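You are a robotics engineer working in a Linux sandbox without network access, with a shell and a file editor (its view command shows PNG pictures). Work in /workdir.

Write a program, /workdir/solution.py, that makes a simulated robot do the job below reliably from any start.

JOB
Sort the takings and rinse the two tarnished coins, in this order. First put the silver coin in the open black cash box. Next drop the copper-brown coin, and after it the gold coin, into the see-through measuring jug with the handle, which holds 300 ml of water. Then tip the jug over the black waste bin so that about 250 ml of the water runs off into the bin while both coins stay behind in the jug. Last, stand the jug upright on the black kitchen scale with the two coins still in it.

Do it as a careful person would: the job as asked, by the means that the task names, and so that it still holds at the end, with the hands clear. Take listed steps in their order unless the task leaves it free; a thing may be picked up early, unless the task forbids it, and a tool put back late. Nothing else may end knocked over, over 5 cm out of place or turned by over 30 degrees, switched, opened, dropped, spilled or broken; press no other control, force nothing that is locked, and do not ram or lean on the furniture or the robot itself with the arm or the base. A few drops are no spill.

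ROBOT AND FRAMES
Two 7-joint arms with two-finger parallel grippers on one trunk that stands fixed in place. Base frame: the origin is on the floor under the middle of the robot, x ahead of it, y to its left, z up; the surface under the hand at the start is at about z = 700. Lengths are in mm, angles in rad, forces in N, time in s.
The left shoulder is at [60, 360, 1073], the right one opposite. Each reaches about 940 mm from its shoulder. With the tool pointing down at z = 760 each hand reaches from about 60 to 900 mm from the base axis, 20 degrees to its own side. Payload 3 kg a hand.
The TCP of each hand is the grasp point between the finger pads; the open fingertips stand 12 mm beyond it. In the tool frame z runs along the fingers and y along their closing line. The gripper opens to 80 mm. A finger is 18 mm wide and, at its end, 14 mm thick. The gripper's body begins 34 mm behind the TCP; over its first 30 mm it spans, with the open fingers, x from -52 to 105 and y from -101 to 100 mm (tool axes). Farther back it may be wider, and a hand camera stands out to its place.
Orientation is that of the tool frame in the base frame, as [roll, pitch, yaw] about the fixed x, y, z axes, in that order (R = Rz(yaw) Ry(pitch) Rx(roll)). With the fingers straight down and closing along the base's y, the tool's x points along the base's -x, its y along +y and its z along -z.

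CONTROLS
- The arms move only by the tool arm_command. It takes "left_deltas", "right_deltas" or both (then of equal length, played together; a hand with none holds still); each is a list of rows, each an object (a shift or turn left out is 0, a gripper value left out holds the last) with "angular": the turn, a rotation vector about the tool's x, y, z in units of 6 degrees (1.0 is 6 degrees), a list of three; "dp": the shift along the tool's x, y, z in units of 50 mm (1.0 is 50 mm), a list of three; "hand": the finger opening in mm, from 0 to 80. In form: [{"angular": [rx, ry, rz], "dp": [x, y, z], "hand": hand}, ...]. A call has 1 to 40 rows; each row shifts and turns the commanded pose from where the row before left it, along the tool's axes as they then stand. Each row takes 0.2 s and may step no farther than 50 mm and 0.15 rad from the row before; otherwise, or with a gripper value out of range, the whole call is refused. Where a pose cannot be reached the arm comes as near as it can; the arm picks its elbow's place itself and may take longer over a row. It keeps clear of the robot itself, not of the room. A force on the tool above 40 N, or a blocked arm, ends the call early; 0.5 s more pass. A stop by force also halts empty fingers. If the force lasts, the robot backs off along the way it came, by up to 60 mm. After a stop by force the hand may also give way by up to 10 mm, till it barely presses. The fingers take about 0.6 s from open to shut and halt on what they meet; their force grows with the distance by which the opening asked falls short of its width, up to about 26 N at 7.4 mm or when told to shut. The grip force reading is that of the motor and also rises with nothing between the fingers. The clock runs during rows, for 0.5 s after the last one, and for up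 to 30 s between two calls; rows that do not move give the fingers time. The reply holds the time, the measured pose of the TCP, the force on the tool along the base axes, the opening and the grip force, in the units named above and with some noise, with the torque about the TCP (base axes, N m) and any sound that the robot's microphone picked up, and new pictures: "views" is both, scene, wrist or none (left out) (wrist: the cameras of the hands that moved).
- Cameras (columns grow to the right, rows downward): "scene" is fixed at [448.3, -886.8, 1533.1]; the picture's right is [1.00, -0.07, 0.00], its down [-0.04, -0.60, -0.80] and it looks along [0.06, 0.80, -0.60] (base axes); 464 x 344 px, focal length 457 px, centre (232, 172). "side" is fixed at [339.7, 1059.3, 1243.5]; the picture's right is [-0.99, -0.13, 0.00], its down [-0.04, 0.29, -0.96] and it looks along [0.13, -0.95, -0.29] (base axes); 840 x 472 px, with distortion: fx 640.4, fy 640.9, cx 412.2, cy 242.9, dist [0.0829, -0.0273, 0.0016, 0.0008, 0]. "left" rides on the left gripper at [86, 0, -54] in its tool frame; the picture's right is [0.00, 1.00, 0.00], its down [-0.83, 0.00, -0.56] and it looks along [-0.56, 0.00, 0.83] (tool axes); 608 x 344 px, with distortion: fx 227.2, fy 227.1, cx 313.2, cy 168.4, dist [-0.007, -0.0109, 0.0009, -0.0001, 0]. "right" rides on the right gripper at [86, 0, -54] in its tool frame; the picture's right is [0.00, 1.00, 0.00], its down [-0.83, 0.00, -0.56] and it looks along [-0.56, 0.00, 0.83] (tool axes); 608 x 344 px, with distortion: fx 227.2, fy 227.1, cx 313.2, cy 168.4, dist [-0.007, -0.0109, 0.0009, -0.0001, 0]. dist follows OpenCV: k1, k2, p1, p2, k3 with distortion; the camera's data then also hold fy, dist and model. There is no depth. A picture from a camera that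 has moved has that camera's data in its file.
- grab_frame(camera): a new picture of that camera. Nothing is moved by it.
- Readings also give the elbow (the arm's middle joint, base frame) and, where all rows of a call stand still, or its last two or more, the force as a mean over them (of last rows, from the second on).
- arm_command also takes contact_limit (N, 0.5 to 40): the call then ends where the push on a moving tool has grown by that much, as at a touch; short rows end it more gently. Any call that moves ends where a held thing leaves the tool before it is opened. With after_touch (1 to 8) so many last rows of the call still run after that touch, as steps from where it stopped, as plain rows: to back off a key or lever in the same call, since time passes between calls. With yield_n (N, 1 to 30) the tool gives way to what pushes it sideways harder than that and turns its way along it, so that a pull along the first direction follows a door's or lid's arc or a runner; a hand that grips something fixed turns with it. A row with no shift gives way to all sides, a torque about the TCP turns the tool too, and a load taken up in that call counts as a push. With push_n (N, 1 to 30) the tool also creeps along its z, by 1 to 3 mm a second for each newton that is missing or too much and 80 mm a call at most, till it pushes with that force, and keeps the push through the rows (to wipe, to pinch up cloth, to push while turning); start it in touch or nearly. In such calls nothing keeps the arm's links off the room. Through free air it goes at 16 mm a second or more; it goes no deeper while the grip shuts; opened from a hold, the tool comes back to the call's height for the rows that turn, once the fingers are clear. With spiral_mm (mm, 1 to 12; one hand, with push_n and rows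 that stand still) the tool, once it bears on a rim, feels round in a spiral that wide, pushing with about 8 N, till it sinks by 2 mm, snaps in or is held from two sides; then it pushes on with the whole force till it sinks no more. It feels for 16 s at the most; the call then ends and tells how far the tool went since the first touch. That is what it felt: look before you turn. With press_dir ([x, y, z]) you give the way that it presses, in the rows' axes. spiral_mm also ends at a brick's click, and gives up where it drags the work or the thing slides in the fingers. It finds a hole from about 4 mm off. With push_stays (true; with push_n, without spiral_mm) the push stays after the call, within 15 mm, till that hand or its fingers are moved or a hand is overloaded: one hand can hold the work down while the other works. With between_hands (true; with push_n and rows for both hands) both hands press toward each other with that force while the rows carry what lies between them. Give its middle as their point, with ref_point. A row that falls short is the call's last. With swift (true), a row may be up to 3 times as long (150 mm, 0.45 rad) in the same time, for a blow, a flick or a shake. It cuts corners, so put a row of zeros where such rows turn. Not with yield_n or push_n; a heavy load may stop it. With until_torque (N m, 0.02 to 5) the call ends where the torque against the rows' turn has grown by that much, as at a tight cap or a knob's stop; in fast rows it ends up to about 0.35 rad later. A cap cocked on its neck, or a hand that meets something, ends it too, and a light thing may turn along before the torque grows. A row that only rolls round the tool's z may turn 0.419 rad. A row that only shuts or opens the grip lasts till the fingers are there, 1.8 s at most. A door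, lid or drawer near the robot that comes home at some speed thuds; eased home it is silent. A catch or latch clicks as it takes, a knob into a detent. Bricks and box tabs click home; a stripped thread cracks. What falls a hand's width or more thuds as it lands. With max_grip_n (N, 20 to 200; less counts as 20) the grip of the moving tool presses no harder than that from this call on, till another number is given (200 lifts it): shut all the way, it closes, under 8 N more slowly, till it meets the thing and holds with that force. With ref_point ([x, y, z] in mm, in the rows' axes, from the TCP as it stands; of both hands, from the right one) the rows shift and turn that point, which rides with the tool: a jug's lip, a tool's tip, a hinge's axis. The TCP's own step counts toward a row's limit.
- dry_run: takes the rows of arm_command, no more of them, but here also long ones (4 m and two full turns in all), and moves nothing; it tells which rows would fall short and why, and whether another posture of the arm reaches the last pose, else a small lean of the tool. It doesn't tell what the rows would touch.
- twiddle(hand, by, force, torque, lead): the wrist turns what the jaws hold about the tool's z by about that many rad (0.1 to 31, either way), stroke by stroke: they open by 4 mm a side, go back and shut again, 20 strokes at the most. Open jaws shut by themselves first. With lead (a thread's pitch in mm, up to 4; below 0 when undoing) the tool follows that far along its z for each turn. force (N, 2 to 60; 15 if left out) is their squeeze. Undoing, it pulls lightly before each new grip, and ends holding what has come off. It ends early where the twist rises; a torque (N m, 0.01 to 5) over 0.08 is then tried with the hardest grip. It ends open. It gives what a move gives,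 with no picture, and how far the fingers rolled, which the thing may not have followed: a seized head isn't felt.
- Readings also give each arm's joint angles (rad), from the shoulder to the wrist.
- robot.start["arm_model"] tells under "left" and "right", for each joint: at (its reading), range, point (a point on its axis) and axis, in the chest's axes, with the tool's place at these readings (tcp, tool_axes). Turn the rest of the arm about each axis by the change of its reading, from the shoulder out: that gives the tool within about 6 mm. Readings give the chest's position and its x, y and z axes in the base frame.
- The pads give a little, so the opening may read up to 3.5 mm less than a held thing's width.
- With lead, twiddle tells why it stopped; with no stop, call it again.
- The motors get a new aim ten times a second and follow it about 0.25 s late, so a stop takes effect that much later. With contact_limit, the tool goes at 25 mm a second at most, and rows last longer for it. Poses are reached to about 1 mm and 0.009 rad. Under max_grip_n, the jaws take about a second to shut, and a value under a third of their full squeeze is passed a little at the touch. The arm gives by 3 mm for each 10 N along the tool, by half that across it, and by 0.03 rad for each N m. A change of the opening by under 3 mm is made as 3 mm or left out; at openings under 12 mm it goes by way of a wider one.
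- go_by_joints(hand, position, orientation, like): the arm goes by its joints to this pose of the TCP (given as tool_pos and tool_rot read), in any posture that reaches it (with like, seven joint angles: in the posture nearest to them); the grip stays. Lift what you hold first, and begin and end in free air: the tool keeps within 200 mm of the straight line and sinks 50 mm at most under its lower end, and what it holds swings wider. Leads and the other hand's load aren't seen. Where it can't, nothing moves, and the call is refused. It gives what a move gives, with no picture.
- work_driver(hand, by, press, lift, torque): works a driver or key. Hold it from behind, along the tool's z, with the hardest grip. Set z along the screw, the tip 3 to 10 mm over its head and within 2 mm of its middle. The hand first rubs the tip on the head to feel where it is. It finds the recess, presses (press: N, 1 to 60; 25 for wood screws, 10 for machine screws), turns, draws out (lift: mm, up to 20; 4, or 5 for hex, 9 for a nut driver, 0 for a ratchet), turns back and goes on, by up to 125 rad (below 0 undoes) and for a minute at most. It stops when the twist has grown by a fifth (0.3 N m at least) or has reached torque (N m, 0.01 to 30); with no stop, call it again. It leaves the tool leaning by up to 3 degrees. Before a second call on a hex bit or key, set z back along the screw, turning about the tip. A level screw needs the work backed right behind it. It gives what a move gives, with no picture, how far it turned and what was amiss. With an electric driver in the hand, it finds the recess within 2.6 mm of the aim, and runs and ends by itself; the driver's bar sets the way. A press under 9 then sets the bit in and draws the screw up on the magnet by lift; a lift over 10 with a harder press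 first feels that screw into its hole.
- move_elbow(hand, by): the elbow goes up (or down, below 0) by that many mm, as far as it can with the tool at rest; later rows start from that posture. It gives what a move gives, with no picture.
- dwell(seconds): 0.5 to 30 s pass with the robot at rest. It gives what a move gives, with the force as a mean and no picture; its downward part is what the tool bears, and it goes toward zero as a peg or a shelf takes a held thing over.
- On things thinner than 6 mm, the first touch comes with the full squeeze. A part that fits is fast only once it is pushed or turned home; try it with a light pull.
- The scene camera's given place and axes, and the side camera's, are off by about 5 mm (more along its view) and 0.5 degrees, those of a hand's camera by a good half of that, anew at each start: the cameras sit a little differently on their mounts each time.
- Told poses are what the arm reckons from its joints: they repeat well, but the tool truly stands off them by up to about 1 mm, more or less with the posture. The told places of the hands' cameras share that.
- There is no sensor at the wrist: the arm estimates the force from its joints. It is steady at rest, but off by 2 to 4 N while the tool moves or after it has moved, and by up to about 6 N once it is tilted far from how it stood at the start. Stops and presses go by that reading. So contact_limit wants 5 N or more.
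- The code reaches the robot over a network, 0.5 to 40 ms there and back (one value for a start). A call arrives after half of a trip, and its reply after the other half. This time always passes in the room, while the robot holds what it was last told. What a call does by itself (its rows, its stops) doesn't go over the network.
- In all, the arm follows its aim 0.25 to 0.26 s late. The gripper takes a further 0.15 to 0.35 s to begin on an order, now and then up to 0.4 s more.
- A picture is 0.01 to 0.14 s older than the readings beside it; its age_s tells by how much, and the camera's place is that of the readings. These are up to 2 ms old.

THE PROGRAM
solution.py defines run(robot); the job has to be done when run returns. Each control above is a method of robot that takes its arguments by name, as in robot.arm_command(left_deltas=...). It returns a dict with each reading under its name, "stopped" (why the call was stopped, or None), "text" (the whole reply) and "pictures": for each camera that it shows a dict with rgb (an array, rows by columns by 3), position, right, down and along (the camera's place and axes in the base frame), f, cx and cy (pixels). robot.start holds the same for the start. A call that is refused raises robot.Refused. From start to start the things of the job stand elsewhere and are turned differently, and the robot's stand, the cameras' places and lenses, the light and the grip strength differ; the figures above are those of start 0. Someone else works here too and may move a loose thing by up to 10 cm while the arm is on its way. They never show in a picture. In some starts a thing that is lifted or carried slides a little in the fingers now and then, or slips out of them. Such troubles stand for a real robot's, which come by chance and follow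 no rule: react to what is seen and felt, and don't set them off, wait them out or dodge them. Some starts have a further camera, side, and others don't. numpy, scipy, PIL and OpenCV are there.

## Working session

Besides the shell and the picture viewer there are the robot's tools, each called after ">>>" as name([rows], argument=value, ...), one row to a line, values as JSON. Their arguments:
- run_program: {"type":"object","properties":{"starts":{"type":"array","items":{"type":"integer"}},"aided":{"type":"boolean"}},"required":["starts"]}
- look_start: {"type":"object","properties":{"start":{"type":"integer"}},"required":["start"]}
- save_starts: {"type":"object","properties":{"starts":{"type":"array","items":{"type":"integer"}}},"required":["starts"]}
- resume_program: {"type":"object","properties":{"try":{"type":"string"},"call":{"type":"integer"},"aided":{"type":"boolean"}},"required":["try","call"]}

Start 0 reads:
time_s: 0.0
left_tool_pos: [619.5, 157.8, 1201.2]
left_tool_rot: [-3.141, 0.0, -3.142]
left_ft_force: [0.0, 0.0, 0.0]
left_moment: [0.0, 0.0, 0.0]
left_grip_width: 80.0
left_grasp_force: 0.1
left_joint angles: [0.246, 0.105, 0.108, 1.602, -0.012, 1.435, 0.354]
left_elbow: [169.1, 323.0, 1379.0]
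right_tool_pos: [574.2, -237.9, 1277.6]
right_tool_rot: [3.141, 0.0, 3.14]
right_ft_force: [0.0, 0.0, 0.0]
right_moment: [0.0, 0.0, 0.0]
right_grip_width: 80.0
right_grasp_force: 0.0
right_joint angles: [0.129, -0.075, 0.099, 1.625, 0.007, 1.592, 0.229]
right_elbow: [115.9, -345.0, 1394.2]
chest position: [0.2, 0.0, 1072.9]
chest axes: [[1.0, -0.0002, 0.0], [0.0002, 1.0, 0.0], [0.0, 0.0, 1.0]]
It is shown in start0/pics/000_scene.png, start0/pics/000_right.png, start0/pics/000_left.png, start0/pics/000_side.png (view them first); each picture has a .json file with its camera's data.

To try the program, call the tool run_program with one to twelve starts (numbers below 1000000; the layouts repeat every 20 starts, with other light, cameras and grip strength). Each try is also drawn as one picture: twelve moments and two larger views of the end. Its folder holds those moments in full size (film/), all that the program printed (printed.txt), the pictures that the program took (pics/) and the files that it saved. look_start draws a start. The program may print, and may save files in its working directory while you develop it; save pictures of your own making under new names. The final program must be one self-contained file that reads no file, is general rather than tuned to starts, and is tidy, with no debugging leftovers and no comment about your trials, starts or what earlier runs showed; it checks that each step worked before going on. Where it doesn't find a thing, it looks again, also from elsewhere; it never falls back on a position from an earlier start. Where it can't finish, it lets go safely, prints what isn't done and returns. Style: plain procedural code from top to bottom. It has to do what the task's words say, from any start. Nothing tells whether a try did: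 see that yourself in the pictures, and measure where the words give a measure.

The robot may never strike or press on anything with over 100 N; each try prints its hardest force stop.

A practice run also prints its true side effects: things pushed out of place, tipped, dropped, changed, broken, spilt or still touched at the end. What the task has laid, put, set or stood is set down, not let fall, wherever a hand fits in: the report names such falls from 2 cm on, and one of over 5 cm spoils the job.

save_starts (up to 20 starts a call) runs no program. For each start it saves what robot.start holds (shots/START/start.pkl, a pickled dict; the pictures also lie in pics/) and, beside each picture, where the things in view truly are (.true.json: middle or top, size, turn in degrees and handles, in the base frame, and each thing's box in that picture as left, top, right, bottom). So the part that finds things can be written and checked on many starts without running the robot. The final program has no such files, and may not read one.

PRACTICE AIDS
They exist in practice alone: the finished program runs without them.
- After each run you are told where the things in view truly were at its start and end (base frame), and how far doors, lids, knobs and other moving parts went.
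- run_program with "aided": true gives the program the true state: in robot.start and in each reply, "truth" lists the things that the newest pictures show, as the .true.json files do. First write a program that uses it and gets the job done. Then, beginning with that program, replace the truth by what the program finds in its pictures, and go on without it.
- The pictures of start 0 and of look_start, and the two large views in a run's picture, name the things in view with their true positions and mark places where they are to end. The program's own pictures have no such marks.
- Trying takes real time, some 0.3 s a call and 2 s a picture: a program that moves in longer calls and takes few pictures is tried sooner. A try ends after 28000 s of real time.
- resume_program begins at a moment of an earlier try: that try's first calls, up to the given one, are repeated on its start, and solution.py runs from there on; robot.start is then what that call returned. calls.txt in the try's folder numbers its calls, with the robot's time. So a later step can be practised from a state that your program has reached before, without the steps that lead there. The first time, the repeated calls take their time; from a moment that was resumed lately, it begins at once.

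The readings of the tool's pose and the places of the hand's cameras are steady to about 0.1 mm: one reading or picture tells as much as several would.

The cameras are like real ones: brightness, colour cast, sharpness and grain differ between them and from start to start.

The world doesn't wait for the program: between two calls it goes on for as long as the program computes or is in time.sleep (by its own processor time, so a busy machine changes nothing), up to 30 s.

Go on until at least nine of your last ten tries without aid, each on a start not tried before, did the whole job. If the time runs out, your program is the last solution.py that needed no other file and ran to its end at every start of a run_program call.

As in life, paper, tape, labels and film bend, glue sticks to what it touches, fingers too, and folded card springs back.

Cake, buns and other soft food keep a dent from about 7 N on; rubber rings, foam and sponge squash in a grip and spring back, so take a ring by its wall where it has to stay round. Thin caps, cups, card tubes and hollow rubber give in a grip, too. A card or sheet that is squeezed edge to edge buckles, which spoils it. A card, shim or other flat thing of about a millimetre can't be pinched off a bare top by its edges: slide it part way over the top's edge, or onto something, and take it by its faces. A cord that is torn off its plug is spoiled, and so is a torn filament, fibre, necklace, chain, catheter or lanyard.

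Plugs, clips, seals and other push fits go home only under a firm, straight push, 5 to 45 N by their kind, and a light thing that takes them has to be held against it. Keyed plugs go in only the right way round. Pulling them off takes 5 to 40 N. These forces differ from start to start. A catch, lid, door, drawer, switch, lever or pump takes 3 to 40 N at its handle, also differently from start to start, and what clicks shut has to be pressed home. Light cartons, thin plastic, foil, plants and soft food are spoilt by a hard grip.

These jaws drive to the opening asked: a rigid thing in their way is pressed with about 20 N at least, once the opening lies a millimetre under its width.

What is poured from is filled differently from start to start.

```bash
cd /workdir; ls -laR . | head -50; cat start0/pics/*.json; nproc; free -g; python3 -c "import cv2, scipy, numpy; print(cv2.__version__, scipy.__version__, numpy.__version__)"; pip list 2>/dev/null
```

```text
.:
total 16
drwxr-xr-x  4 agent agent 4096 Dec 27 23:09 .
drwxr-xr-x 22 root  root  4096 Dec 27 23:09 ..
drwxr-xr-x  2 agent agent 4096 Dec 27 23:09 pics
drwxr-xr-x  3 agent agent 4096 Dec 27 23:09 start0

./pics:
total 8
drwxr-xr-x 2 agent agent 4096 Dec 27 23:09 .
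drwxr-xr-x 4 agent agent 4096 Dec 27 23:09 ..

./start0:
total 12
drwxr-xr-x 3 agent agent 4096 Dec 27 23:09 .
drwxr-xr-x 4 agent agent 4096 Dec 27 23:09 ..
drwxr-xr-x 2 agent agent 4096 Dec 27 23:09 pics

./start0/pics:
total 1212
drwxr-xr-x 2 agent agent   4096 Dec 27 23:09 .
drwxr-xr-x 3 agent agent   4096 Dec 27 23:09 ..
-rw-r--r-- 1 agent agent    273 Jan  1  1970 000_left.json
-rw-r--r-- 1 agent agent 245000 Jan  1  1970 000_left.png
-rw-r--r-- 1 agent agent    274 Jan  1  1970 000_right.json
-rw-r--r-- 1 agent agent 286580 Jan  1  1970 000_right.png
-rw-r--r-- 1 agent agent    193 Jan  1  1970 000_scene.json
-rw-r--r-- 1 agent agent 246515 Jan  1  1970 000_scene.png
-rw-r--r-- 1 agent agent    275 Jan  1  1970 000_side.json
-rw-r--r-- 1 agent agent 432002 Jan  1  1970 000_side.png
{"position": [532.3, 156.9, 1255.6], "right": [0.0009, 1.0, -0.0021], "down": [0.8266, 0.0004, 0.5628], "along": [0.5628, -0.0022, -0.8266], "f": 227.2, "cx": 313.2, "cy": 168.4, "fy": 227.1, "dist": [-0.007, -0.0109, 0.0009, -0.0001, 0], "model": "radial", "age_s": 0.037}{"position": [488.3, -237.9, 1331.9], "right": [0.0017, 1.0, -0.0021], "down": [0.8268, -0.0002, 0.5626], "along": [0.5626, -0.0026, -0.8268], "f": 227.2, "cx": 313.2, "cy": 168.4, "fy": 227.1, "dist": [-0.007, -0.0109, 0.0009, -0.0001, 0], "model": "radial", "age_s": 0.04}{"position": [448.3, -886.8, 1533.1], "right": [0.9976, -0.069, 0.0], "down": [-0.0414, -0.5985, -0.8], "along": [0.0552, 0.7981, -0.5999], "f": 456.8, "cx": 232.0, "cy": 172.0, "age_s": 0.111}{"position": [339.7, 1059.3, 1243.5], "right": [-0.9912, -0.1321, 0.0], "down": [-0.0383, 0.2876, -0.957], "along": [0.1264, -0.9486, -0.2901], "f": 640.4, "cx": 412.2, "cy": 242.9, "fy": 640.9, "dist": [0.0829, -0.0273, 0.0016, 0.0008, 0], "model": "radial", "age_s":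 0.121}2
               total        used        free      shared  buff/cache   available
Mem:               3           0           3           0           0           3
Swap:              0           0           0
4.12.0 1.16.1 2.3.5
```

View /workdir/start0/pics/000_scene.png

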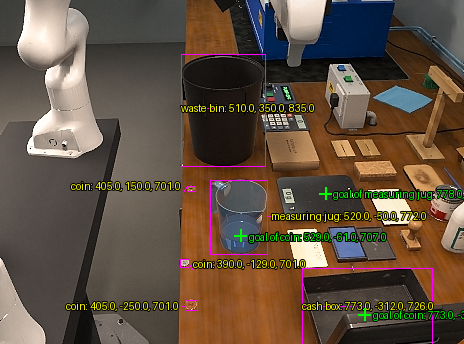

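View /workdir/start0/pics/000_right.png

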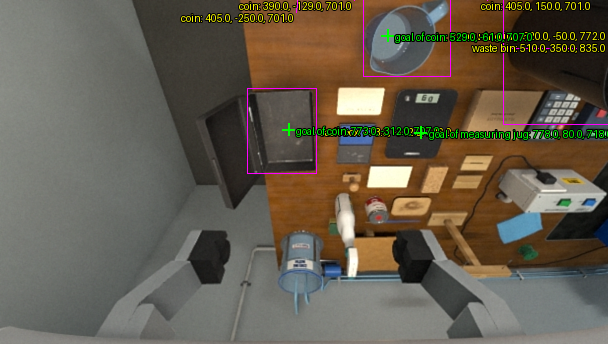

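View /workdir/start0/pics/000_left.png

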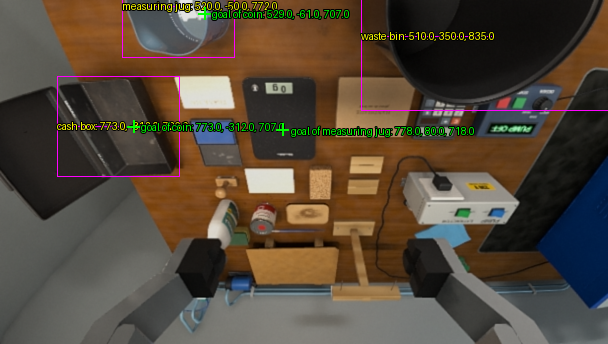

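View /workdir/start0/pics/000_side.png

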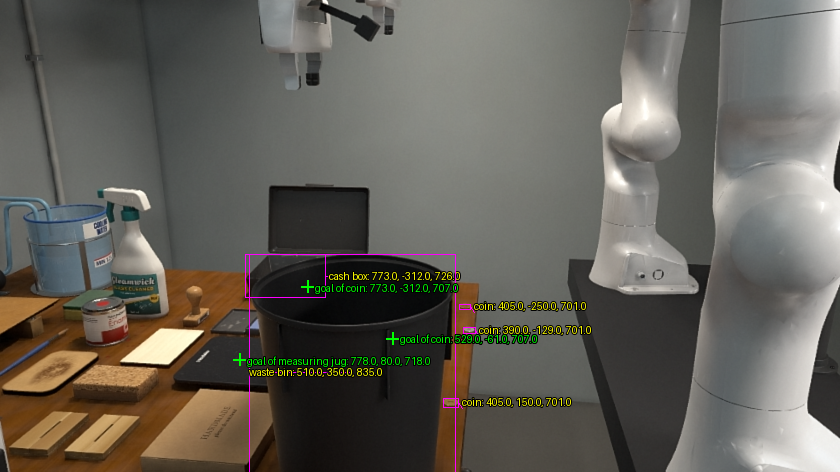

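>>> save_starts(starts=[0,1,2,3,4,5,6,7,8,9,10,11,12,13,14,15,16,17,18,19])

```text
shots/0: start.pkl, pics/000_scene.true.json, pics/000_right.true.json, pics/000_left.true.json, pics/000_side.true.json
shots/1: start.pkl, pics/000_scene.true.json, pics/000_right.true.json, pics/000_left.true.json, pics/000_side.true.json
shots/2: start.pkl, pics/000_scene.true.json, pics/000_right.true.json, pics/000_left.true.json, pics/000_side.true.json
shots/3: start.pkl, pics/000_scene.true.json, pics/000_right.true.json, pics/000_left.true.json, pics/000_side.true.json
shots/4: start.pkl, pics/000_scene.true.json, pics/000_right.true.json, pics/000_left.true.json, pics/000_side.true.json
shots/5: start.pkl, pics/000_scene.true.json, pics/000_right.true.json, pics/000_left.true.json, pics/000_side.true.json
shots/6: start.pkl, pics/000_scene.true.json, pics/000_right.true.json, pics/000_left.true.json, pics/000_side.true.json
shots/7: start.pkl, pics/000_scene.true.json, pics/000_right.true.json, pics/000_left.true.json, pics/000_side.true.json
shots/8: start.pkl, pics/000_scene.true.json, pics/000_right.true.json, pics/000_left.true.json, pics/000_side.true.json
shots/9: start.pkl, pics/000_scene.true.json, pics/000_right.true.json, pics/000_left.true.json, pics/000_side.true.json
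shots/10: start.pkl, pics/000_scene.true.json, pics/000_right.true.json, pics/000_left.true.json, pics/000_side.true.json
shots/11: start.pkl, pics/000_scene.true.json, pics/000_right.true.json, pics/000_left.true.json, pics/000_side.true.json
shots/12: start.pkl, pics/000_scene.true.json, pics/000_right.true.json, pics/000_left.true.json, pics/000_side.true.json
shots/13: start.pkl, pics/000_scene.true.json, pics/000_right.true.json, pics/000_left.true.json, pics/000_side.true.json
shots/14: start.pkl, pics/000_scene.true.json, pics/000_right.true.json, pics/000_left.true.json, pics/000_side.true.json
shots/15: start.pkl, pics/000_scene.true.json, pics/000_right.true.json, pics/000_left.true.json, pics/000_side.true.json
shots/16: start.pkl, pics/000_scene.true.json, pics/000_right.true.json, pics/000_left.true.json, pics/000_side.true.json
shots/17: start.pkl, pics/000_scene.true.json, pics/000_right.true.json, pics/000_left.true.json, pics/000_side.true.json
shots/18: start.pkl, pics/000_scene.true.json, pics/000_right.true.json, pics/000_left.true.json, pics/000_side.true.json
shots/19: start.pkl, pics/000_scene.true.json, pics/000_right.true.json, pics/000_left.true.json, pics/000_side.true.json
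```

```bash
cd /workdir; ls -R shots/0 shots/1; cat shots/0/pics/000_scene.true.json; echo; python3 -c "
import pickle
s=pickle.load(open('shots/0/start.pkl','rb'))
for k,v in s.items():
    if k=='pictures':
        for c,p in v.items(): print(c,{kk:(vv if kk!='rgb' else vv.shape) for kk,vv in p.items()})
    else: print(k,':',v)
"
```

```text
shots/0:
pics
start.pkl

shots/0/pics:
000_left.json
000_left.png
000_left.true.json
000_right.json
000_right.png
000_right.true.json
000_scene.json
000_scene.png
000_scene.true.json
000_side.json
000_side.png
000_side.true.json

shots/1:
pics
start.pkl

shots/1/pics:
000_left.json
000_left.png
000_left.true.json
000_right.json
000_right.png
000_right.true.json
000_scene.json
000_scene.png
000_scene.true.json
000_side.json
000_side.png
000_side.true.json
{"time_s": 0.0, "things": [{"name": "coin", "centre": [390.0, -129.0, 701.0], "size": [21.0, 21.0, 2.0], "yaw": -98.0, "tilt": 0, "foot_top_z": [700.0, 702.0], "box": [180, 259, 189, 267]}, {"name": "cash box", "centre": [773.0, -312.0, 726.0], "size": [250.0, 168.0, 53.0], "yaw": -177.0, "tilt": 0, "foot_top_z": [700.0, 753.0], "box": [302, 268, 432, 344]}, {"name": "coin", "centre": [405.0, -250.0, 701.0], "size": [26.0, 26.0, 2.0], "yaw": -90.0, "tilt": 0, "foot_top_z": [700.0, 702.0], "box": [185, 300, 197, 310]}, {"name": "measuring jug", "centre": [520.0, -50.0, 772.0], "size": [173.0, 120.0, 145.0], "yaw": 130.0, "tilt": 0, "foot_top_z": [700.0, 845.0], "handles": [[468.0, 12.0, 780.0]], "box": [210, 180, 267, 254]}, {"name": "coin", "centre": [405.0, 150.0, 701.0], "size": [23.0, 23.0, 2.0], "yaw": -90.0, "tilt": 0, "foot_top_z": [700.0, 702.0], "box": [187, 186, 195, 191]}, {"name": "waste bin", "centre": [510.0, 350.0, 835.0], "size": [240.0, 240.0, 270.0], "yaw": -90.0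, "tilt": 0, "foot_top_z": [700.0, 970.0], "box": [181, 54, 265, 166]}, {"name": "kitchen scale pan", "top": [778.0, 80.0, 718.0], "size": [146.0, 140.0], "yaw": -90.0}]}
stopped : None
text : time_s: 0.0
left_tool_pos: [619.5, 157.8, 1201.2]
left_tool_rot: [-3.141, 0.0, -3.142]
left_ft_force: [0.0, 0.0, 0.0]
left_moment: [0.0, 0.0, 0.0]
left_grip_width: 80.0
left_grasp_force: 0.1
left_joint angles: [0.246, 0.105, 0.108, 1.602, -0.012, 1.435, 0.354]
left_elbow: [169.1, 323.0, 1379.0]
right_tool_pos: [574.2, -237.9, 1277.6]
right_tool_rot: [3.141, 0.0, 3.14]
right_ft_force: [0.0, 0.0, 0.0]
right_moment: [0.0, 0.0, 0.0]
right_grip_width: 80.0
right_grasp_force: 0.0
right_joint angles: [0.129, -0.075, 0.099, 1.625, 0.007, 1.592, 0.229]
right_elbow: [115.9, -345.0, 1394.2]
chest position: [0.2, 0.0, 1072.9]
chest axes: [[1.0, -0.0002, 0.0], [0.0002, 1.0, 0.0], [0.0, 0.0, 1.0]]
time_s : 0.0
left_tool_pos : [619.5, 157.8, 1201.2]
left_tool_rot : [-3.141, 0.0, -3.142]
left_ft_force : [0.0, 0.0, 0.0]
left_moment : [0.0, 0.0, 0.0]
left_grip_width : 80.0
left_grasp_force : 0.1
left_joint angles : [0.246, 0.105, 0.108, 1.602, -0.012, 1.435, 0.354]
left_elbow : [169.1, 323.0, 1379.0]
right_tool_pos : [574.2, -237.9, 1277.6]
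right_tool_rot : [3.141, 0.0, 3.14]
right_ft_force : [0.0, 0.0, 0.0]
right_moment : [0.0, 0.0, 0.0]
right_grip_width : 80.0
right_grasp_force : 0.0
right_joint angles : [0.129, -0.075, 0.099, 1.625, 0.007, 1.592, 0.229]
right_elbow : [115.9, -345.0, 1394.2]
chest position : [0.2, 0.0, 1072.9]
chest axes : [[1.0, -0.0002, 0.0], [0.0002, 1.0, 0.0], [0.0, 0.0, 1.0]]
scene {'position': array([ 448.3, -886.8, 1533.1]), 'right': array([ 0.9976, -0.069 ,  0.    ]), 'down': array([-0.0414, -0.5985, -0.8   ]), 'along': array([ 0.0552,  0.7981, -0.5999]), 'f': 456.8, 'cx': 232.0, 'cy': 172.0, 'age_s': 0.111, 'rgb': (344, 464, 3)}
right {'position': array([ 488.3, -237.9, 1331.9]), 'right': array([ 0.0017,  1.    , -0.0021]), 'down': array([ 8.268e-01, -2.000e-04,  5.626e-01]), 'along': array([ 0.5626, -0.0026, -0.8268]), 'f': 227.2, 'cx': 313.2, 'cy': 168.4, 'fy': 227.1, 'dist': array([-0.007 , -0.0109,  0.0009, -0.0001,  0.    ]), 'model': 'radial', 'age_s': 0.04, 'rgb': (344, 608, 3)}
left {'position': array([ 532.3,  156.9, 1255.6]), 'right': array([ 9.0e-04,  1.0e+00, -2.1e-03]), 'down': array([8.266e-01, 4.000e-04, 5.628e-01]), 'along': array([ 0.5628, -0.0022, -0.8266]), 'f': 227.2, 'cx': 313.2, 'cy': 168.4, 'fy': 227.1, 'dist': array([-0.007 , -0.0109,  0.0009, -0.0001,  0.    ]), 'model': 'radial', 'age_s': 0.037, 'rgb': (344, 608, 3)}
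side {'position': array([ 339.7, 1059.3, 1243.5]), 'right': array([-0.9912, -0.1321,  0.    ]), 'down': array([-0.0383,  0.2876, -0.957 ]), 'along': array([ 0.1264, -0.9486, -0.2901]), 'f': 640.4, 'cx': 412.2, 'cy': 242.9, 'fy': 640.9, 'dist': array([ 0.0829, -0.0273,  0.0016,  0.0008,  0.    ]), 'model': 'radial', 'age_s': 0.121, 'rgb': (472, 840, 3)}
arm_model : {'left': {'at': [0.24539, 0.10542, 0.10804, 1.60291, -0.01152, 1.43414, 0.355], 'range': [[-2.86234, 2.86234], [-1.72788, 1.72788], [-2.86234, 2.86234], [0.10472, 3.03687], [-2.86234, 2.86234], [-0.57596, 3.12414], [-3.64774, 2.07694]], 'point': [[60.0, 360.0, 0.0], [60.0, 360.0, 0.0], [92.2, 351.9, 314.2], [169.2, 323.5, 305.6], [536.9, 188.5, 334.9], [536.9, 188.5, 334.9], [619.4, 157.9, 227.9]], 'axis': [[0.0, 0.0, -1.0], [0.243, 0.97, 0.0], [-0.102, 0.0256, -0.9945], [0.3455, 0.9383, -0.0113], [-0.9291, 0.3438, 0.1365], [0.347, 0.9379, 0.0], [0.0002, -0.0001, 1.0]], 'slides': [False, False, False, False, False, False, False], 'tcp': [619.4, 157.9, 127.9], 'tool_axes': [[-1.0, -0.0006, 0.0002], [-0.0006, 1.0, 0.0001], [-0.0002, 0.0001, -1.0]]}, 'right': {'at': [0.12915, -0.07575, 0.09861, 1.62508, 0.00785, 1.59191, 0.22846], 'range': [[-2.86234, 2.86234], [-1.72788, 1.72788], [-2.86234, 2.86234], [0.10472, 3.03687], [-2.86234, 2.86234], [-0.57596, 3.12414], [-3.64774, 2.07694]], 'point': [[60.0, -360.0, 0.0], [60.0, -360.0, 0.0], [36.3, -363.1, 315.1], [116.4, -344.5, 321.3], [488.6, -257.6, 411.8], [488.6, -257.6, 411.8], [574.3, -237.7, 304.8]], 'axis': [[0.0, 0.0, 1.0], [-0.1287, 0.9917, 0.0], [-0.075, -0.0097, 0.9971], [-0.2255, 0.9742, -0.0074], [0.974, 0.2256, 0.0209], [-0.2257, 0.9742, 0.0004], [-0.0002, 0.0003, -1.0]], 'slides': [False, False, False, False, False, False, False], 'tcp': [574.3, -237.7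, 204.8], 'tool_axes': [[-1.0, 0.0008, 0.0002], [0.0008, 1.0, 0.0003], [-0.0002, 0.0003, -1.0]]}}
```

```bash
cd /workdir; python3 -c "
import json,glob,pickle
for i in range(20):
    seen={}
    for f in glob.glob(f'shots/{i}/pics/*.true.json'):
        for t in json.load(open(f))['things']:
            k=(t['name'],tuple(t.get('centre',t.get('top'))))
            seen.setdefault(k,[t,[]])[1].append(f.split('_')[-1].split('.')[0])
    s=pickle.load(open(f'shots/{i}/start.pkl','rb'))
    print(i,s['left_tool_pos'],s['right_tool_pos'],s['chest position'],s['chest axes'][0],s['pictures']['scene']['position'],s['pictures']['scene']['along'],s['pictures']['scene']['f'],s['pictures']['scene']['rgb'].shape,s['pictures']['left']['f'],s['pictures']['left']['rgb'].shape)
    for k in sorted(seen):
        t,c=seen[k]
        print('   ',k,t['size'],t['yaw'],t.get('foot_top_z'),t.get('handles'),c)
"
mkdir -p v; python3 -c "
import cv2,numpy as np
for c,n in (('scene',4),('left',3),('right',3),('side',2)):
    ims=[cv2.imread(f'shots/{i}/pics/000_{c}.png') for i in range(20)]
    H=max(i.shape[0] for i in ims);W=max(i.shape[1] for i in ims)
    print(c,set(i.shape for i in ims))
    out=[]
    for k,i in enumerate(ims):
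        o=np.zeros((H,W,3),np.uint8);o[:i.shape[0],:i.shape[1]]=i;cv2.putText(o,str(k),(5,25),0,0.8,(0,255,255),2);out.append(o)
    per=n*3
    for p in range(0,20,per):
        o=out[p:p+per]
        while len(o)%n:o.append(np.zeros_like(o[0]))
        cv2.imwrite(f'v/{c}_{p}.png',np.vstack([np.hstack(o[j:j+n]) for j in range(0,len(o),n)]))
"; ls v
```

```text
0 [619.5, 157.8, 1201.2] [574.2, -237.9, 1277.6] [0.2, 0.0, 1072.9] [1.0, -0.0002, 0.0] [ 448.3 -886.8 1533.1] [ 0.0552  0.7981 -0.5999] 456.8 (344, 464, 3) 227.2 (344, 608, 3)
    ('cash box', (773.0, -312.0, 726.0)) [250.0, 168.0, 53.0] -177.0 [700.0, 753.0] None ['side', 'scene', 'right', 'left']
    ('coin', (390.0, -129.0, 701.0)) [21.0, 21.0, 2.0] -98.0 [700.0, 702.0] None ['side', 'scene', 'right', 'left']
    ('coin', (405.0, -250.0, 701.0)) [26.0, 26.0, 2.0] -90.0 [700.0, 702.0] None ['side', 'scene', 'right', 'left']
    ('coin', (405.0, 150.0, 701.0)) [23.0, 23.0, 2.0] -90.0 [700.0, 702.0] None ['side', 'scene', 'right', 'left']
    ('kitchen scale pan', (778.0, 80.0, 718.0)) [146.0, 140.0] -90.0 None None ['side', 'scene', 'right', 'left']
    ('measuring jug', (520.0, -50.0, 772.0)) [173.0, 120.0, 145.0] 130.0 [700.0, 845.0] [[468.0, 12.0, 780.0]] ['side', 'scene', 'right', 'left']
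    ('waste bin', (510.0, 350.0, 835.0)) [240.0, 240.0, 270.0] -90.0 [700.0, 970.0] None ['side', 'scene', 'right', 'left']
1 [575.6, 235.7, 1264.9] [522.4, -197.1, 1232.7] [0.0, -0.1, 1073.1] [1.0, 0.0002, 0.0] [ 271.6  636.9 1699.4] [ 0.3386 -0.5731 -0.7462] 388.7 (344, 464, 3) 227.2 (344, 608, 3)
    ('cash box', (540.0, -311.0, 726.0)) [250.0, 168.0, 53.0] -35.0 [700.0, 753.0] None ['side', 'scene', 'right', 'left']
scene {(344, 464, 3)}
left {(344, 608, 3)}
right {(344, 608, 3)}
side {(472, 840, 3)}
left_0.png
left_18.png
left_9.png
right_0.png
right_18.png
right_9.png
scene_0.png
scene_12.png
side_0.png
side_12.png
side_18.png
side_6.pngTraceback (most recent call last):
  File "<string>", line 13, in <module>
    print('   ',k,t['size'],t['yaw'],t.get('foot_top_z'),t.get('handles'),c)
                  ~^^^^^^^^
KeyError: 'size'
```

```bash
cd /workdir; python3 -c "
import json,glob,pickle
for i in range(20):
    seen={}
    for f in glob.glob(f'shots/{i}/pics/*.true.json'):
        for t in json.load(open(f))['things']:
            k=(t['name'],tuple(t.get('centre',t.get('top',()))))
            seen.setdefault(k,[t,[]])[1].append(f.split('_')[-1].split('.')[0])
    s=pickle.load(open(f'shots/{i}/start.pkl','rb'))
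    print(i,s['left_tool_pos'],s['right_tool_pos'],s['chest position'][2],s['pictures']['scene']['position'],s['pictures']['scene']['f'],s['pictures']['left']['f'])
    for k in sorted(seen):
        t,c=seen[k]
        if 'size' not in t: print('   ',t); continue
        print('   ',k[0][:7],[int(x) for x in k[1]],[int(x) for x in t['size']],t['yaw'],t.get('handles',''))
"

```

```text
0 [619.5, 157.8, 1201.2] [574.2, -237.9, 1277.6] 1072.9 [ 448.3 -886.8 1533.1] 456.8 227.2
    cash bo [773, -312, 726] [250, 168, 53] -177.0 
    coin [390, -129, 701] [21, 21, 2] -98.0 
    coin [405, -250, 701] [26, 26, 2] -90.0 
    coin [405, 150, 701] [23, 23, 2] -90.0 
    kitchen [778, 80, 718] [146, 140] -90.0 
    measuri [520, -50, 772] [173, 120, 145] 130.0 [[468.0, 12.0, 780.0]]
    waste b [510, 350, 835] [240, 240, 270] -90.0 
1 [575.6, 235.7, 1264.9] [522.4, -197.1, 1232.7] 1073.1 [ 271.6  636.9 1699.4] 388.7 227.2
    cash bo [540, -311, 726] [250, 168, 53] -35.0 
    {'name': 'cash box lid', 'centre': [616.0, -205.0, 834.0], 'handles': [[619.0, -200.0, 920.0]], 'moves': 'turns', 'axis': [-0.82, 0.58, 0.0], 'pivot': [590.0, -241.0, 754.0], 'now': 105.0, 'shut_open': [0.0, 105.0], 'box': [396, 222, 475, 289]}
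    coin [322, -39, 701] [26, 26, 2] -135.0 
    coin [401, 26, 701] [21, 21, 2] -22.0 
    coin [605, 244, 701] [23, 23, 2] -135.0 
    kitchen [819, -69, 718] [146, 140] -135.0 
    measuri [522, -9, 772] [173, 120, 145] 48.0 [[576.0, 51.0, 780.0]]
    waste b [820, 311, 835] [240, 240, 270] -135.0 
2 [522.0, 345.6, 1294.8] [501.5, -127.4, 1226.9] 1073.3 [  63.8  779.5 1391.7] 353.0 227.2
    cash bo [595, -269, 726] [250, 168, 53] 144.0 
    coin [420, 54, 701] [26, 26, 2] 37.0 
    coin [449, 88, 701] [21, 21, 2] -135.0 
    coin [656, 313, 701] [23, 23, 2] -118.0 
    kitchen [890, 1, 718] [146, 140] -135.0 
    measuri [561, 37, 772] [173, 120, 145] -35.0 [[627.0, -9.0, 780.0]]
    waste b [891, 382, 835] [240, 240, 270] -135.0 
3 [440.6, 327.3, 1238.6] [549.2, -133.8, 1209.8] 1072.7 [ 444.8  878.4 1527.9] 387.1 227.2
    cash bo [570, -250, 726] [250, 168, 53] -46.0 
    {'name': 'cash box lid', 'centre': [663.0, -160.0, 834.0], 'handles': [[668.0, -155.0, 920.0]], 'moves': 'turns', 'axis': [-0.7, 0.72, 0.0], 'pivot': [632.0, -190.0, 754.0], 'now': 105.0, 'shut_open': [0.0, 105.0], 'box': [411, 223, 521, 385]}
    coin [392, 81, 701] [26, 26, 2] 65.0 
    coin [461, 153, 701] [21, 21, 2] -164.0 
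    coin [640, 350, 701] [23, 23, 2] -135.0 
    kitchen [854, 37, 718] [146, 140] -135.0 
    measuri [594, 115, 772] [173, 120, 145] 46.0 [[650.0, 172.0, 780.0]]
    waste b [856, 417, 835] [240, 240, 270] -135.0 
4 [537.1, 295.0, 1239.8] [481.9, -62.0, 1284.2] 1073.0 [ 871.6 -779.8 2034.1] 469.0 227.2
    cash bo [603, -239, 726] [250, 168, 53] -23.0 
    coin [334, 40, 701] [26, 26, 2] 114.0 
    coin [447, 167, 701] [21, 21, 2] -174.0 
    coin [640, 350, 701] [23, 23, 2] -135.0 
    kitchen [854, 37, 718] [146, 140] -135.0 
    measuri [560, 107, 772] [173, 120, 145] 134.0 [[504.0, 165.0, 780.0]]
    waste b [856, 417, 835] [240, 240, 270] -135.0 
5 [468.2, 277.6, 1270.5] [625.7, -231.2, 1231.9] 1072.9 [  98.7  741.3 1495.1] 368.9 227.2
    cash bo [520, -336, 726] [250, 168, 53] 149.0 
    coin [338, -25, 701] [26, 26, 2] -80.0 
    coin [394, 26, 701] [21, 21, 2] 121.0 
    coin [605, 244, 701] [23, 23, 2] -135.0 
    kitchen [819, -69, 718] [146, 140] -135.0 
    measuri [538, 17, 772] [173, 120, 145] -51.0 [[588.0, -46.0, 780.0]]
    waste b [820, 311, 835] [240, 240, 270] -135.0 
6 [531.9, 148.2, 1268.7] [558.7, -280.1, 1295.0] 1073.1 [ 222.1 -842.  1536.5] 374.7 227.2
    cash bo [803, -319, 726] [250, 168, 53] 9.0 
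    coin [447, -190, 701] [21, 21, 2] 32.0 
    coin [455, -300, 701] [26, 26, 2] -90.0 
    coin [455, 100, 701] [23, 23, 2] -90.0 
    kitchen [828, 30, 718] [146, 140] -90.0 
    measuri [553, -127, 772] [173, 120, 145] -66.0 [[586.0, -201.0, 780.0]]
    waste b [560, 300, 835] [240, 240, 270] -90.0 
7 [527.6, 281.6, 1310.9] [604.3, -172.3, 1265.5] 1073.1 [ 252.8  690.1 1667.9] 381.1 227.2
    cash bo [566, -332, 726] [250, 168, 53] 135.0 
    coin [324, -52, 701] [26, 26, 2] -156.0 
    coin [378, 18, 701] [21, 21, 2] -135.0 
    coin [605, 244, 701] [23, 23, 2] -135.0 
    kitchen [819, -69, 718] [146, 140] -135.0 
    measuri [528, -8, 772] [173, 120, 145] -9.0 [[607.0, -20.0, 780.0]]
    waste b [820, 311, 835] [240, 240, 270] -135.0 
8 [544.2, 203.6, 1223.5] [509.2, -279.8, 1295.2] 1072.8 [ 236.1 -732.5 1542.5] 367.4 227.2
    cash bo [661, -253, 726] [250, 168, 53] 180.0 
    coin [394, -138, 701] [21, 21, 2] 13.0 
    coin [405, -250, 701] [26, 26, 2] -90.0 
    coin [405, 150, 701] [23, 23, 2] -90.0 
    kitchen [778, 80, 718] [146, 140] -90.0 
    measuri [530, -49, 772] [173, 120, 145] 65.0 [[564.0, 24.0, 780.0]]
    waste b [510, 350, 835] [240, 240, 270] -90.0 
9 [574.6, 186.3, 1236.1] [468.5, -237.4, 1258.4] 1073.0 [  304.7 -1035.3  1764. ] 451.0 227.2
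    cash bo [566, -318, 726] [250, 168, 53] -53.0 
    coin [305, -76, 701] [26, 26, 2] -163.0 
    coin [378, 18, 701] [21, 21, 2] -135.0 
    coin [594, 239, 701] [23, 23, 2] 152.0 
    kitchen [819, -69, 718] [146, 140] -135.0 
    measuri [494, -24, 772] [173, 120, 145] 15.0 [[572.0, -3.0, 780.0]]
    waste b [820, 311, 835] [240, 240, 270] -135.0 
10 [486.4, 231.6, 1308.0] [617.4, -301.8, 1210.1] 1073.0 [1097.3  643.4 2150.7] 472.6 227.2
    cash bo [730, -303, 726] [250, 168, 53] 31.0 
    {'name': 'cash box lid', 'centre': [664.0, -191.0, 834.0], 'handles': [[660.0, -186.0, 920.0]], 'moves': 'turns', 'axis': [-0.86, -0.51, 0.0], 'pivot': [686.0, -229.0, 754.0], 'now': 105.0, 'shut_open': [0.0, 105.0], 'box': [306, 223, 402, 291]}
    coin [405, 150, 701] [23, 23, 2] -90.0 
    coin [410, -107, 701] [21, 21, 2] 115.0 
    coin [411, -187, 701] [26, 26, 2] -161.0 
    kitchen [778, 80, 718] [146, 140] -90.0 
    measuri [520, -65, 772] [173, 120, 145] -90.0 [[520.0, -145.0, 780.0]]
    waste b [510, 350, 835] [240, 240, 270] -90.0 
11 [586.8, 361.9, 1216.3] [508.7, -220.9, 1257.0] 1072.8 [ 843.6 -885.3 1976. ] 472.6 227.2
    cash bo [547, -349, 726] [250, 168, 53] 131.0 
    coin [369, 1, 701] [26, 26, 2] 126.0 
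    coin [453, 79, 701] [21, 21, 2] 109.0 
    coin [605, 244, 701] [23, 23, 2] -135.0 
    kitchen [819, -69, 718] [146, 140] -135.0 
    measuri [534, 11, 772] [173, 120, 145] -135.0 [[477.0, -46.0, 780.0]]
    waste b [820, 311, 835] [240, 240, 270] -135.0 
12 [528.6, 429.2, 1209.9] [496.5, -135.0, 1294.3] 1073.0 [ 960.5 -397.1 1780.7] 368.3 227.2
    cash bo [549, -204, 726] [250, 168, 53] -131.0 
    coin [416, 124, 701] [26, 26, 2] 51.0 
    coin [448, 152, 701] [21, 21, 2] -177.0 
    coin [640, 350, 701] [23, 23, 2] -135.0 
    kitchen [854, 37, 718] [146, 140] -135.0 
    measuri [561, 107, 772] [173, 120, 145] -51.0 [[611.0, 45.0, 780.0]]
    waste b [856, 417, 835] [240, 240, 270] -135.0 
13 [514.1, 133.4, 1287.7] [547.8, -354.1, 1310.0] 1072.9 [ 334.5 -826.7 1689.7] 458.3 227.2
    cash bo [815, -368, 726] [250, 168, 53] -169.0 
    coin [455, -220, 701] [21, 21, 2] -90.0 
    coin [464, -286, 701] [26, 26, 2] 85.0 
    coin [467, 92, 701] [23, 23, 2] 26.0 
    kitchen [828, 30, 718] [146, 140] -90.0 
    measuri [577, -201, 772] [173, 120, 145] -93.0 [[573.0, -281.0, 780.0]]
    waste b [560, 300, 835] [240, 240, 270] -90.0 
14 [555.6, 190.5, 1237.2] [508.8, -286.9, 1244.4] 1072.8 [1256.2  -24.9 1763.1] 417.1 227.2
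    cash bo [766, -344, 726] [250, 168, 53] -161.0 
    coin [455, 100, 701] [23, 23, 2] -90.0 
    coin [466, -195, 701] [21, 21, 2] -165.0 
    coin [472, -271, 701] [26, 26, 2] 177.0 
    kitchen [828, 30, 718] [146, 140] -90.0 
    measuri [577, -112, 772] [173, 120, 145] -172.0 [[497.0, -124.0, 780.0]]
    waste b [560, 300, 835] [240, 240, 270] -90.0 
15 [528.1, 282.6, 1273.8] [540.3, -209.1, 1289.6] 1072.9 [ 684.8 -741.8 1533.8] 369.5 227.2
    cash bo [525, -236, 726] [250, 168, 53] 139.0 
    coin [357, -4, 701] [26, 26, 2] -135.0 
    coin [380, 35, 701] [21, 21, 2] 35.0 
    coin [640, 279, 701] [23, 23, 2] -135.0 
    kitchen [854, -34, 718] [146, 140] -135.0 
    measuri [563, 31, 772] [173, 120, 145] 117.0 [[527.0, 103.0, 780.0]]
    waste b [856, 346, 835] [240, 240, 270] -135.0 
16 [632.2, 262.4, 1235.4] [583.9, -168.6, 1239.5] 1073.0 [ 481.6  817.6 1553.9] 398.9 227.2
    cash bo [624, -302, 726] [250, 168, 53] -36.0 
    {'name': 'cash box lid', 'centre': [701.0, -196.0, 834.0], 'handles': [[704.0, -191.0, 920.0]], 'moves': 'turns', 'axis': [-0.81, 0.59, 0.0], 'pivot': [675.0, -232.0, 754.0], 'now': 105.0, 'shut_open': [0.0, 105.0], 'box': [225, 254, 307, 391]}
    coin [392, -39, 701] [26, 26, 2] -135.0 
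    coin [466, 49, 701] [21, 21, 2] -151.0 
    coin [675, 244, 701] [23, 23, 2] -135.0 
    kitchen [890, -69, 718] [146, 140] -135.0 
    measuri [612, 8, 772] [173, 120, 145] -44.0 [[670.0, -48.0, 780.0]]
    waste b [891, 311, 835] [240, 240, 270] -135.0 
17 [443.3, 292.2, 1212.7] [562.2, -148.9, 1274.4] 1073.1 [  93.3  686.9 1471.7] 332.0 227.2
    cash bo [541, -168, 726] [250, 168, 53] -54.0 
    coin [416, 36, 701] [26, 26, 2] 104.0 
    coin [515, 161, 701] [21, 21, 2] 92.0 
    coin [675, 315, 701] [23, 23, 2] -135.0 
    kitchen [890, 1, 718] [146, 140] -135.0 
    measuri [609, 100, 772] [173, 120, 145] 61.0 [[647.0, 170.0, 780.0]]
    waste b [891, 382, 835] [240, 240, 270] -135.0 
18 [609.6, 167.3, 1216.8] [575.2, -293.6, 1220.2] 1072.9 [   7.5 -743.5 1447.4] 417.2 227.2
    cash bo [672, -305, 726] [250, 168, 53] -17.0 
    {'name': 'cash box lid', 'centre': [711.0, -181.0, 834.0], 'handles': [[713.0, -175.0, 920.0]], 'moves': 'turns', 'axis': [-0.95, 0.3, 0.0], 'pivot': [698.0, -223.0, 754.0], 'now': 105.0, 'shut_open': [0.0, 105.0], 'box': [363, 228, 428, 385]}
    coin [392, -188, 701] [26, 26, 2] -120.0 
    coin [398, -128, 701] [21, 21, 2] 34.0 
    coin [405, 150, 701] [23, 23, 2] -90.0 
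    kitchen [778, 80, 718] [146, 140] -90.0 
    measuri [520, -65, 772] [173, 120, 145] -90.0 [[520.0, -145.0, 780.0]]
    waste b [510, 350, 835] [240, 240, 270] -90.0 
19 [513.9, 399.3, 1290.3] [464.3, -139.2, 1235.9] 1073.1 [ 110.5  976.1 1873. ] 472.6 227.2
    cash bo [539, -209, 726] [250, 168, 53] -43.0 
    {'name': 'cash box lid', 'centre': [627.0, -114.0, 834.0], 'handles': [[631.0, -109.0, 920.0]], 'moves': 'turns', 'axis': [-0.74, 0.68, 0.0], 'pivot': [597.0, -146.0, 754.0], 'now': 105.0, 'shut_open': [0.0, 105.0], 'box': [402, 228, 520, 374]}
    coin [357, 67, 701] [26, 26, 2] -135.0 
    coin [414, 124, 701] [21, 21, 2] -135.0 
    coin [631, 332, 701] [23, 23, 2] 87.0 
    kitchen [854, 37, 718] [146, 140] -135.0 
    measuri [566, 112, 772] [173, 120, 145] 83.0 [[577.0, 192.0, 780.0]]
    waste b [856, 417, 835] [240, 240, 270] -135.0 
```

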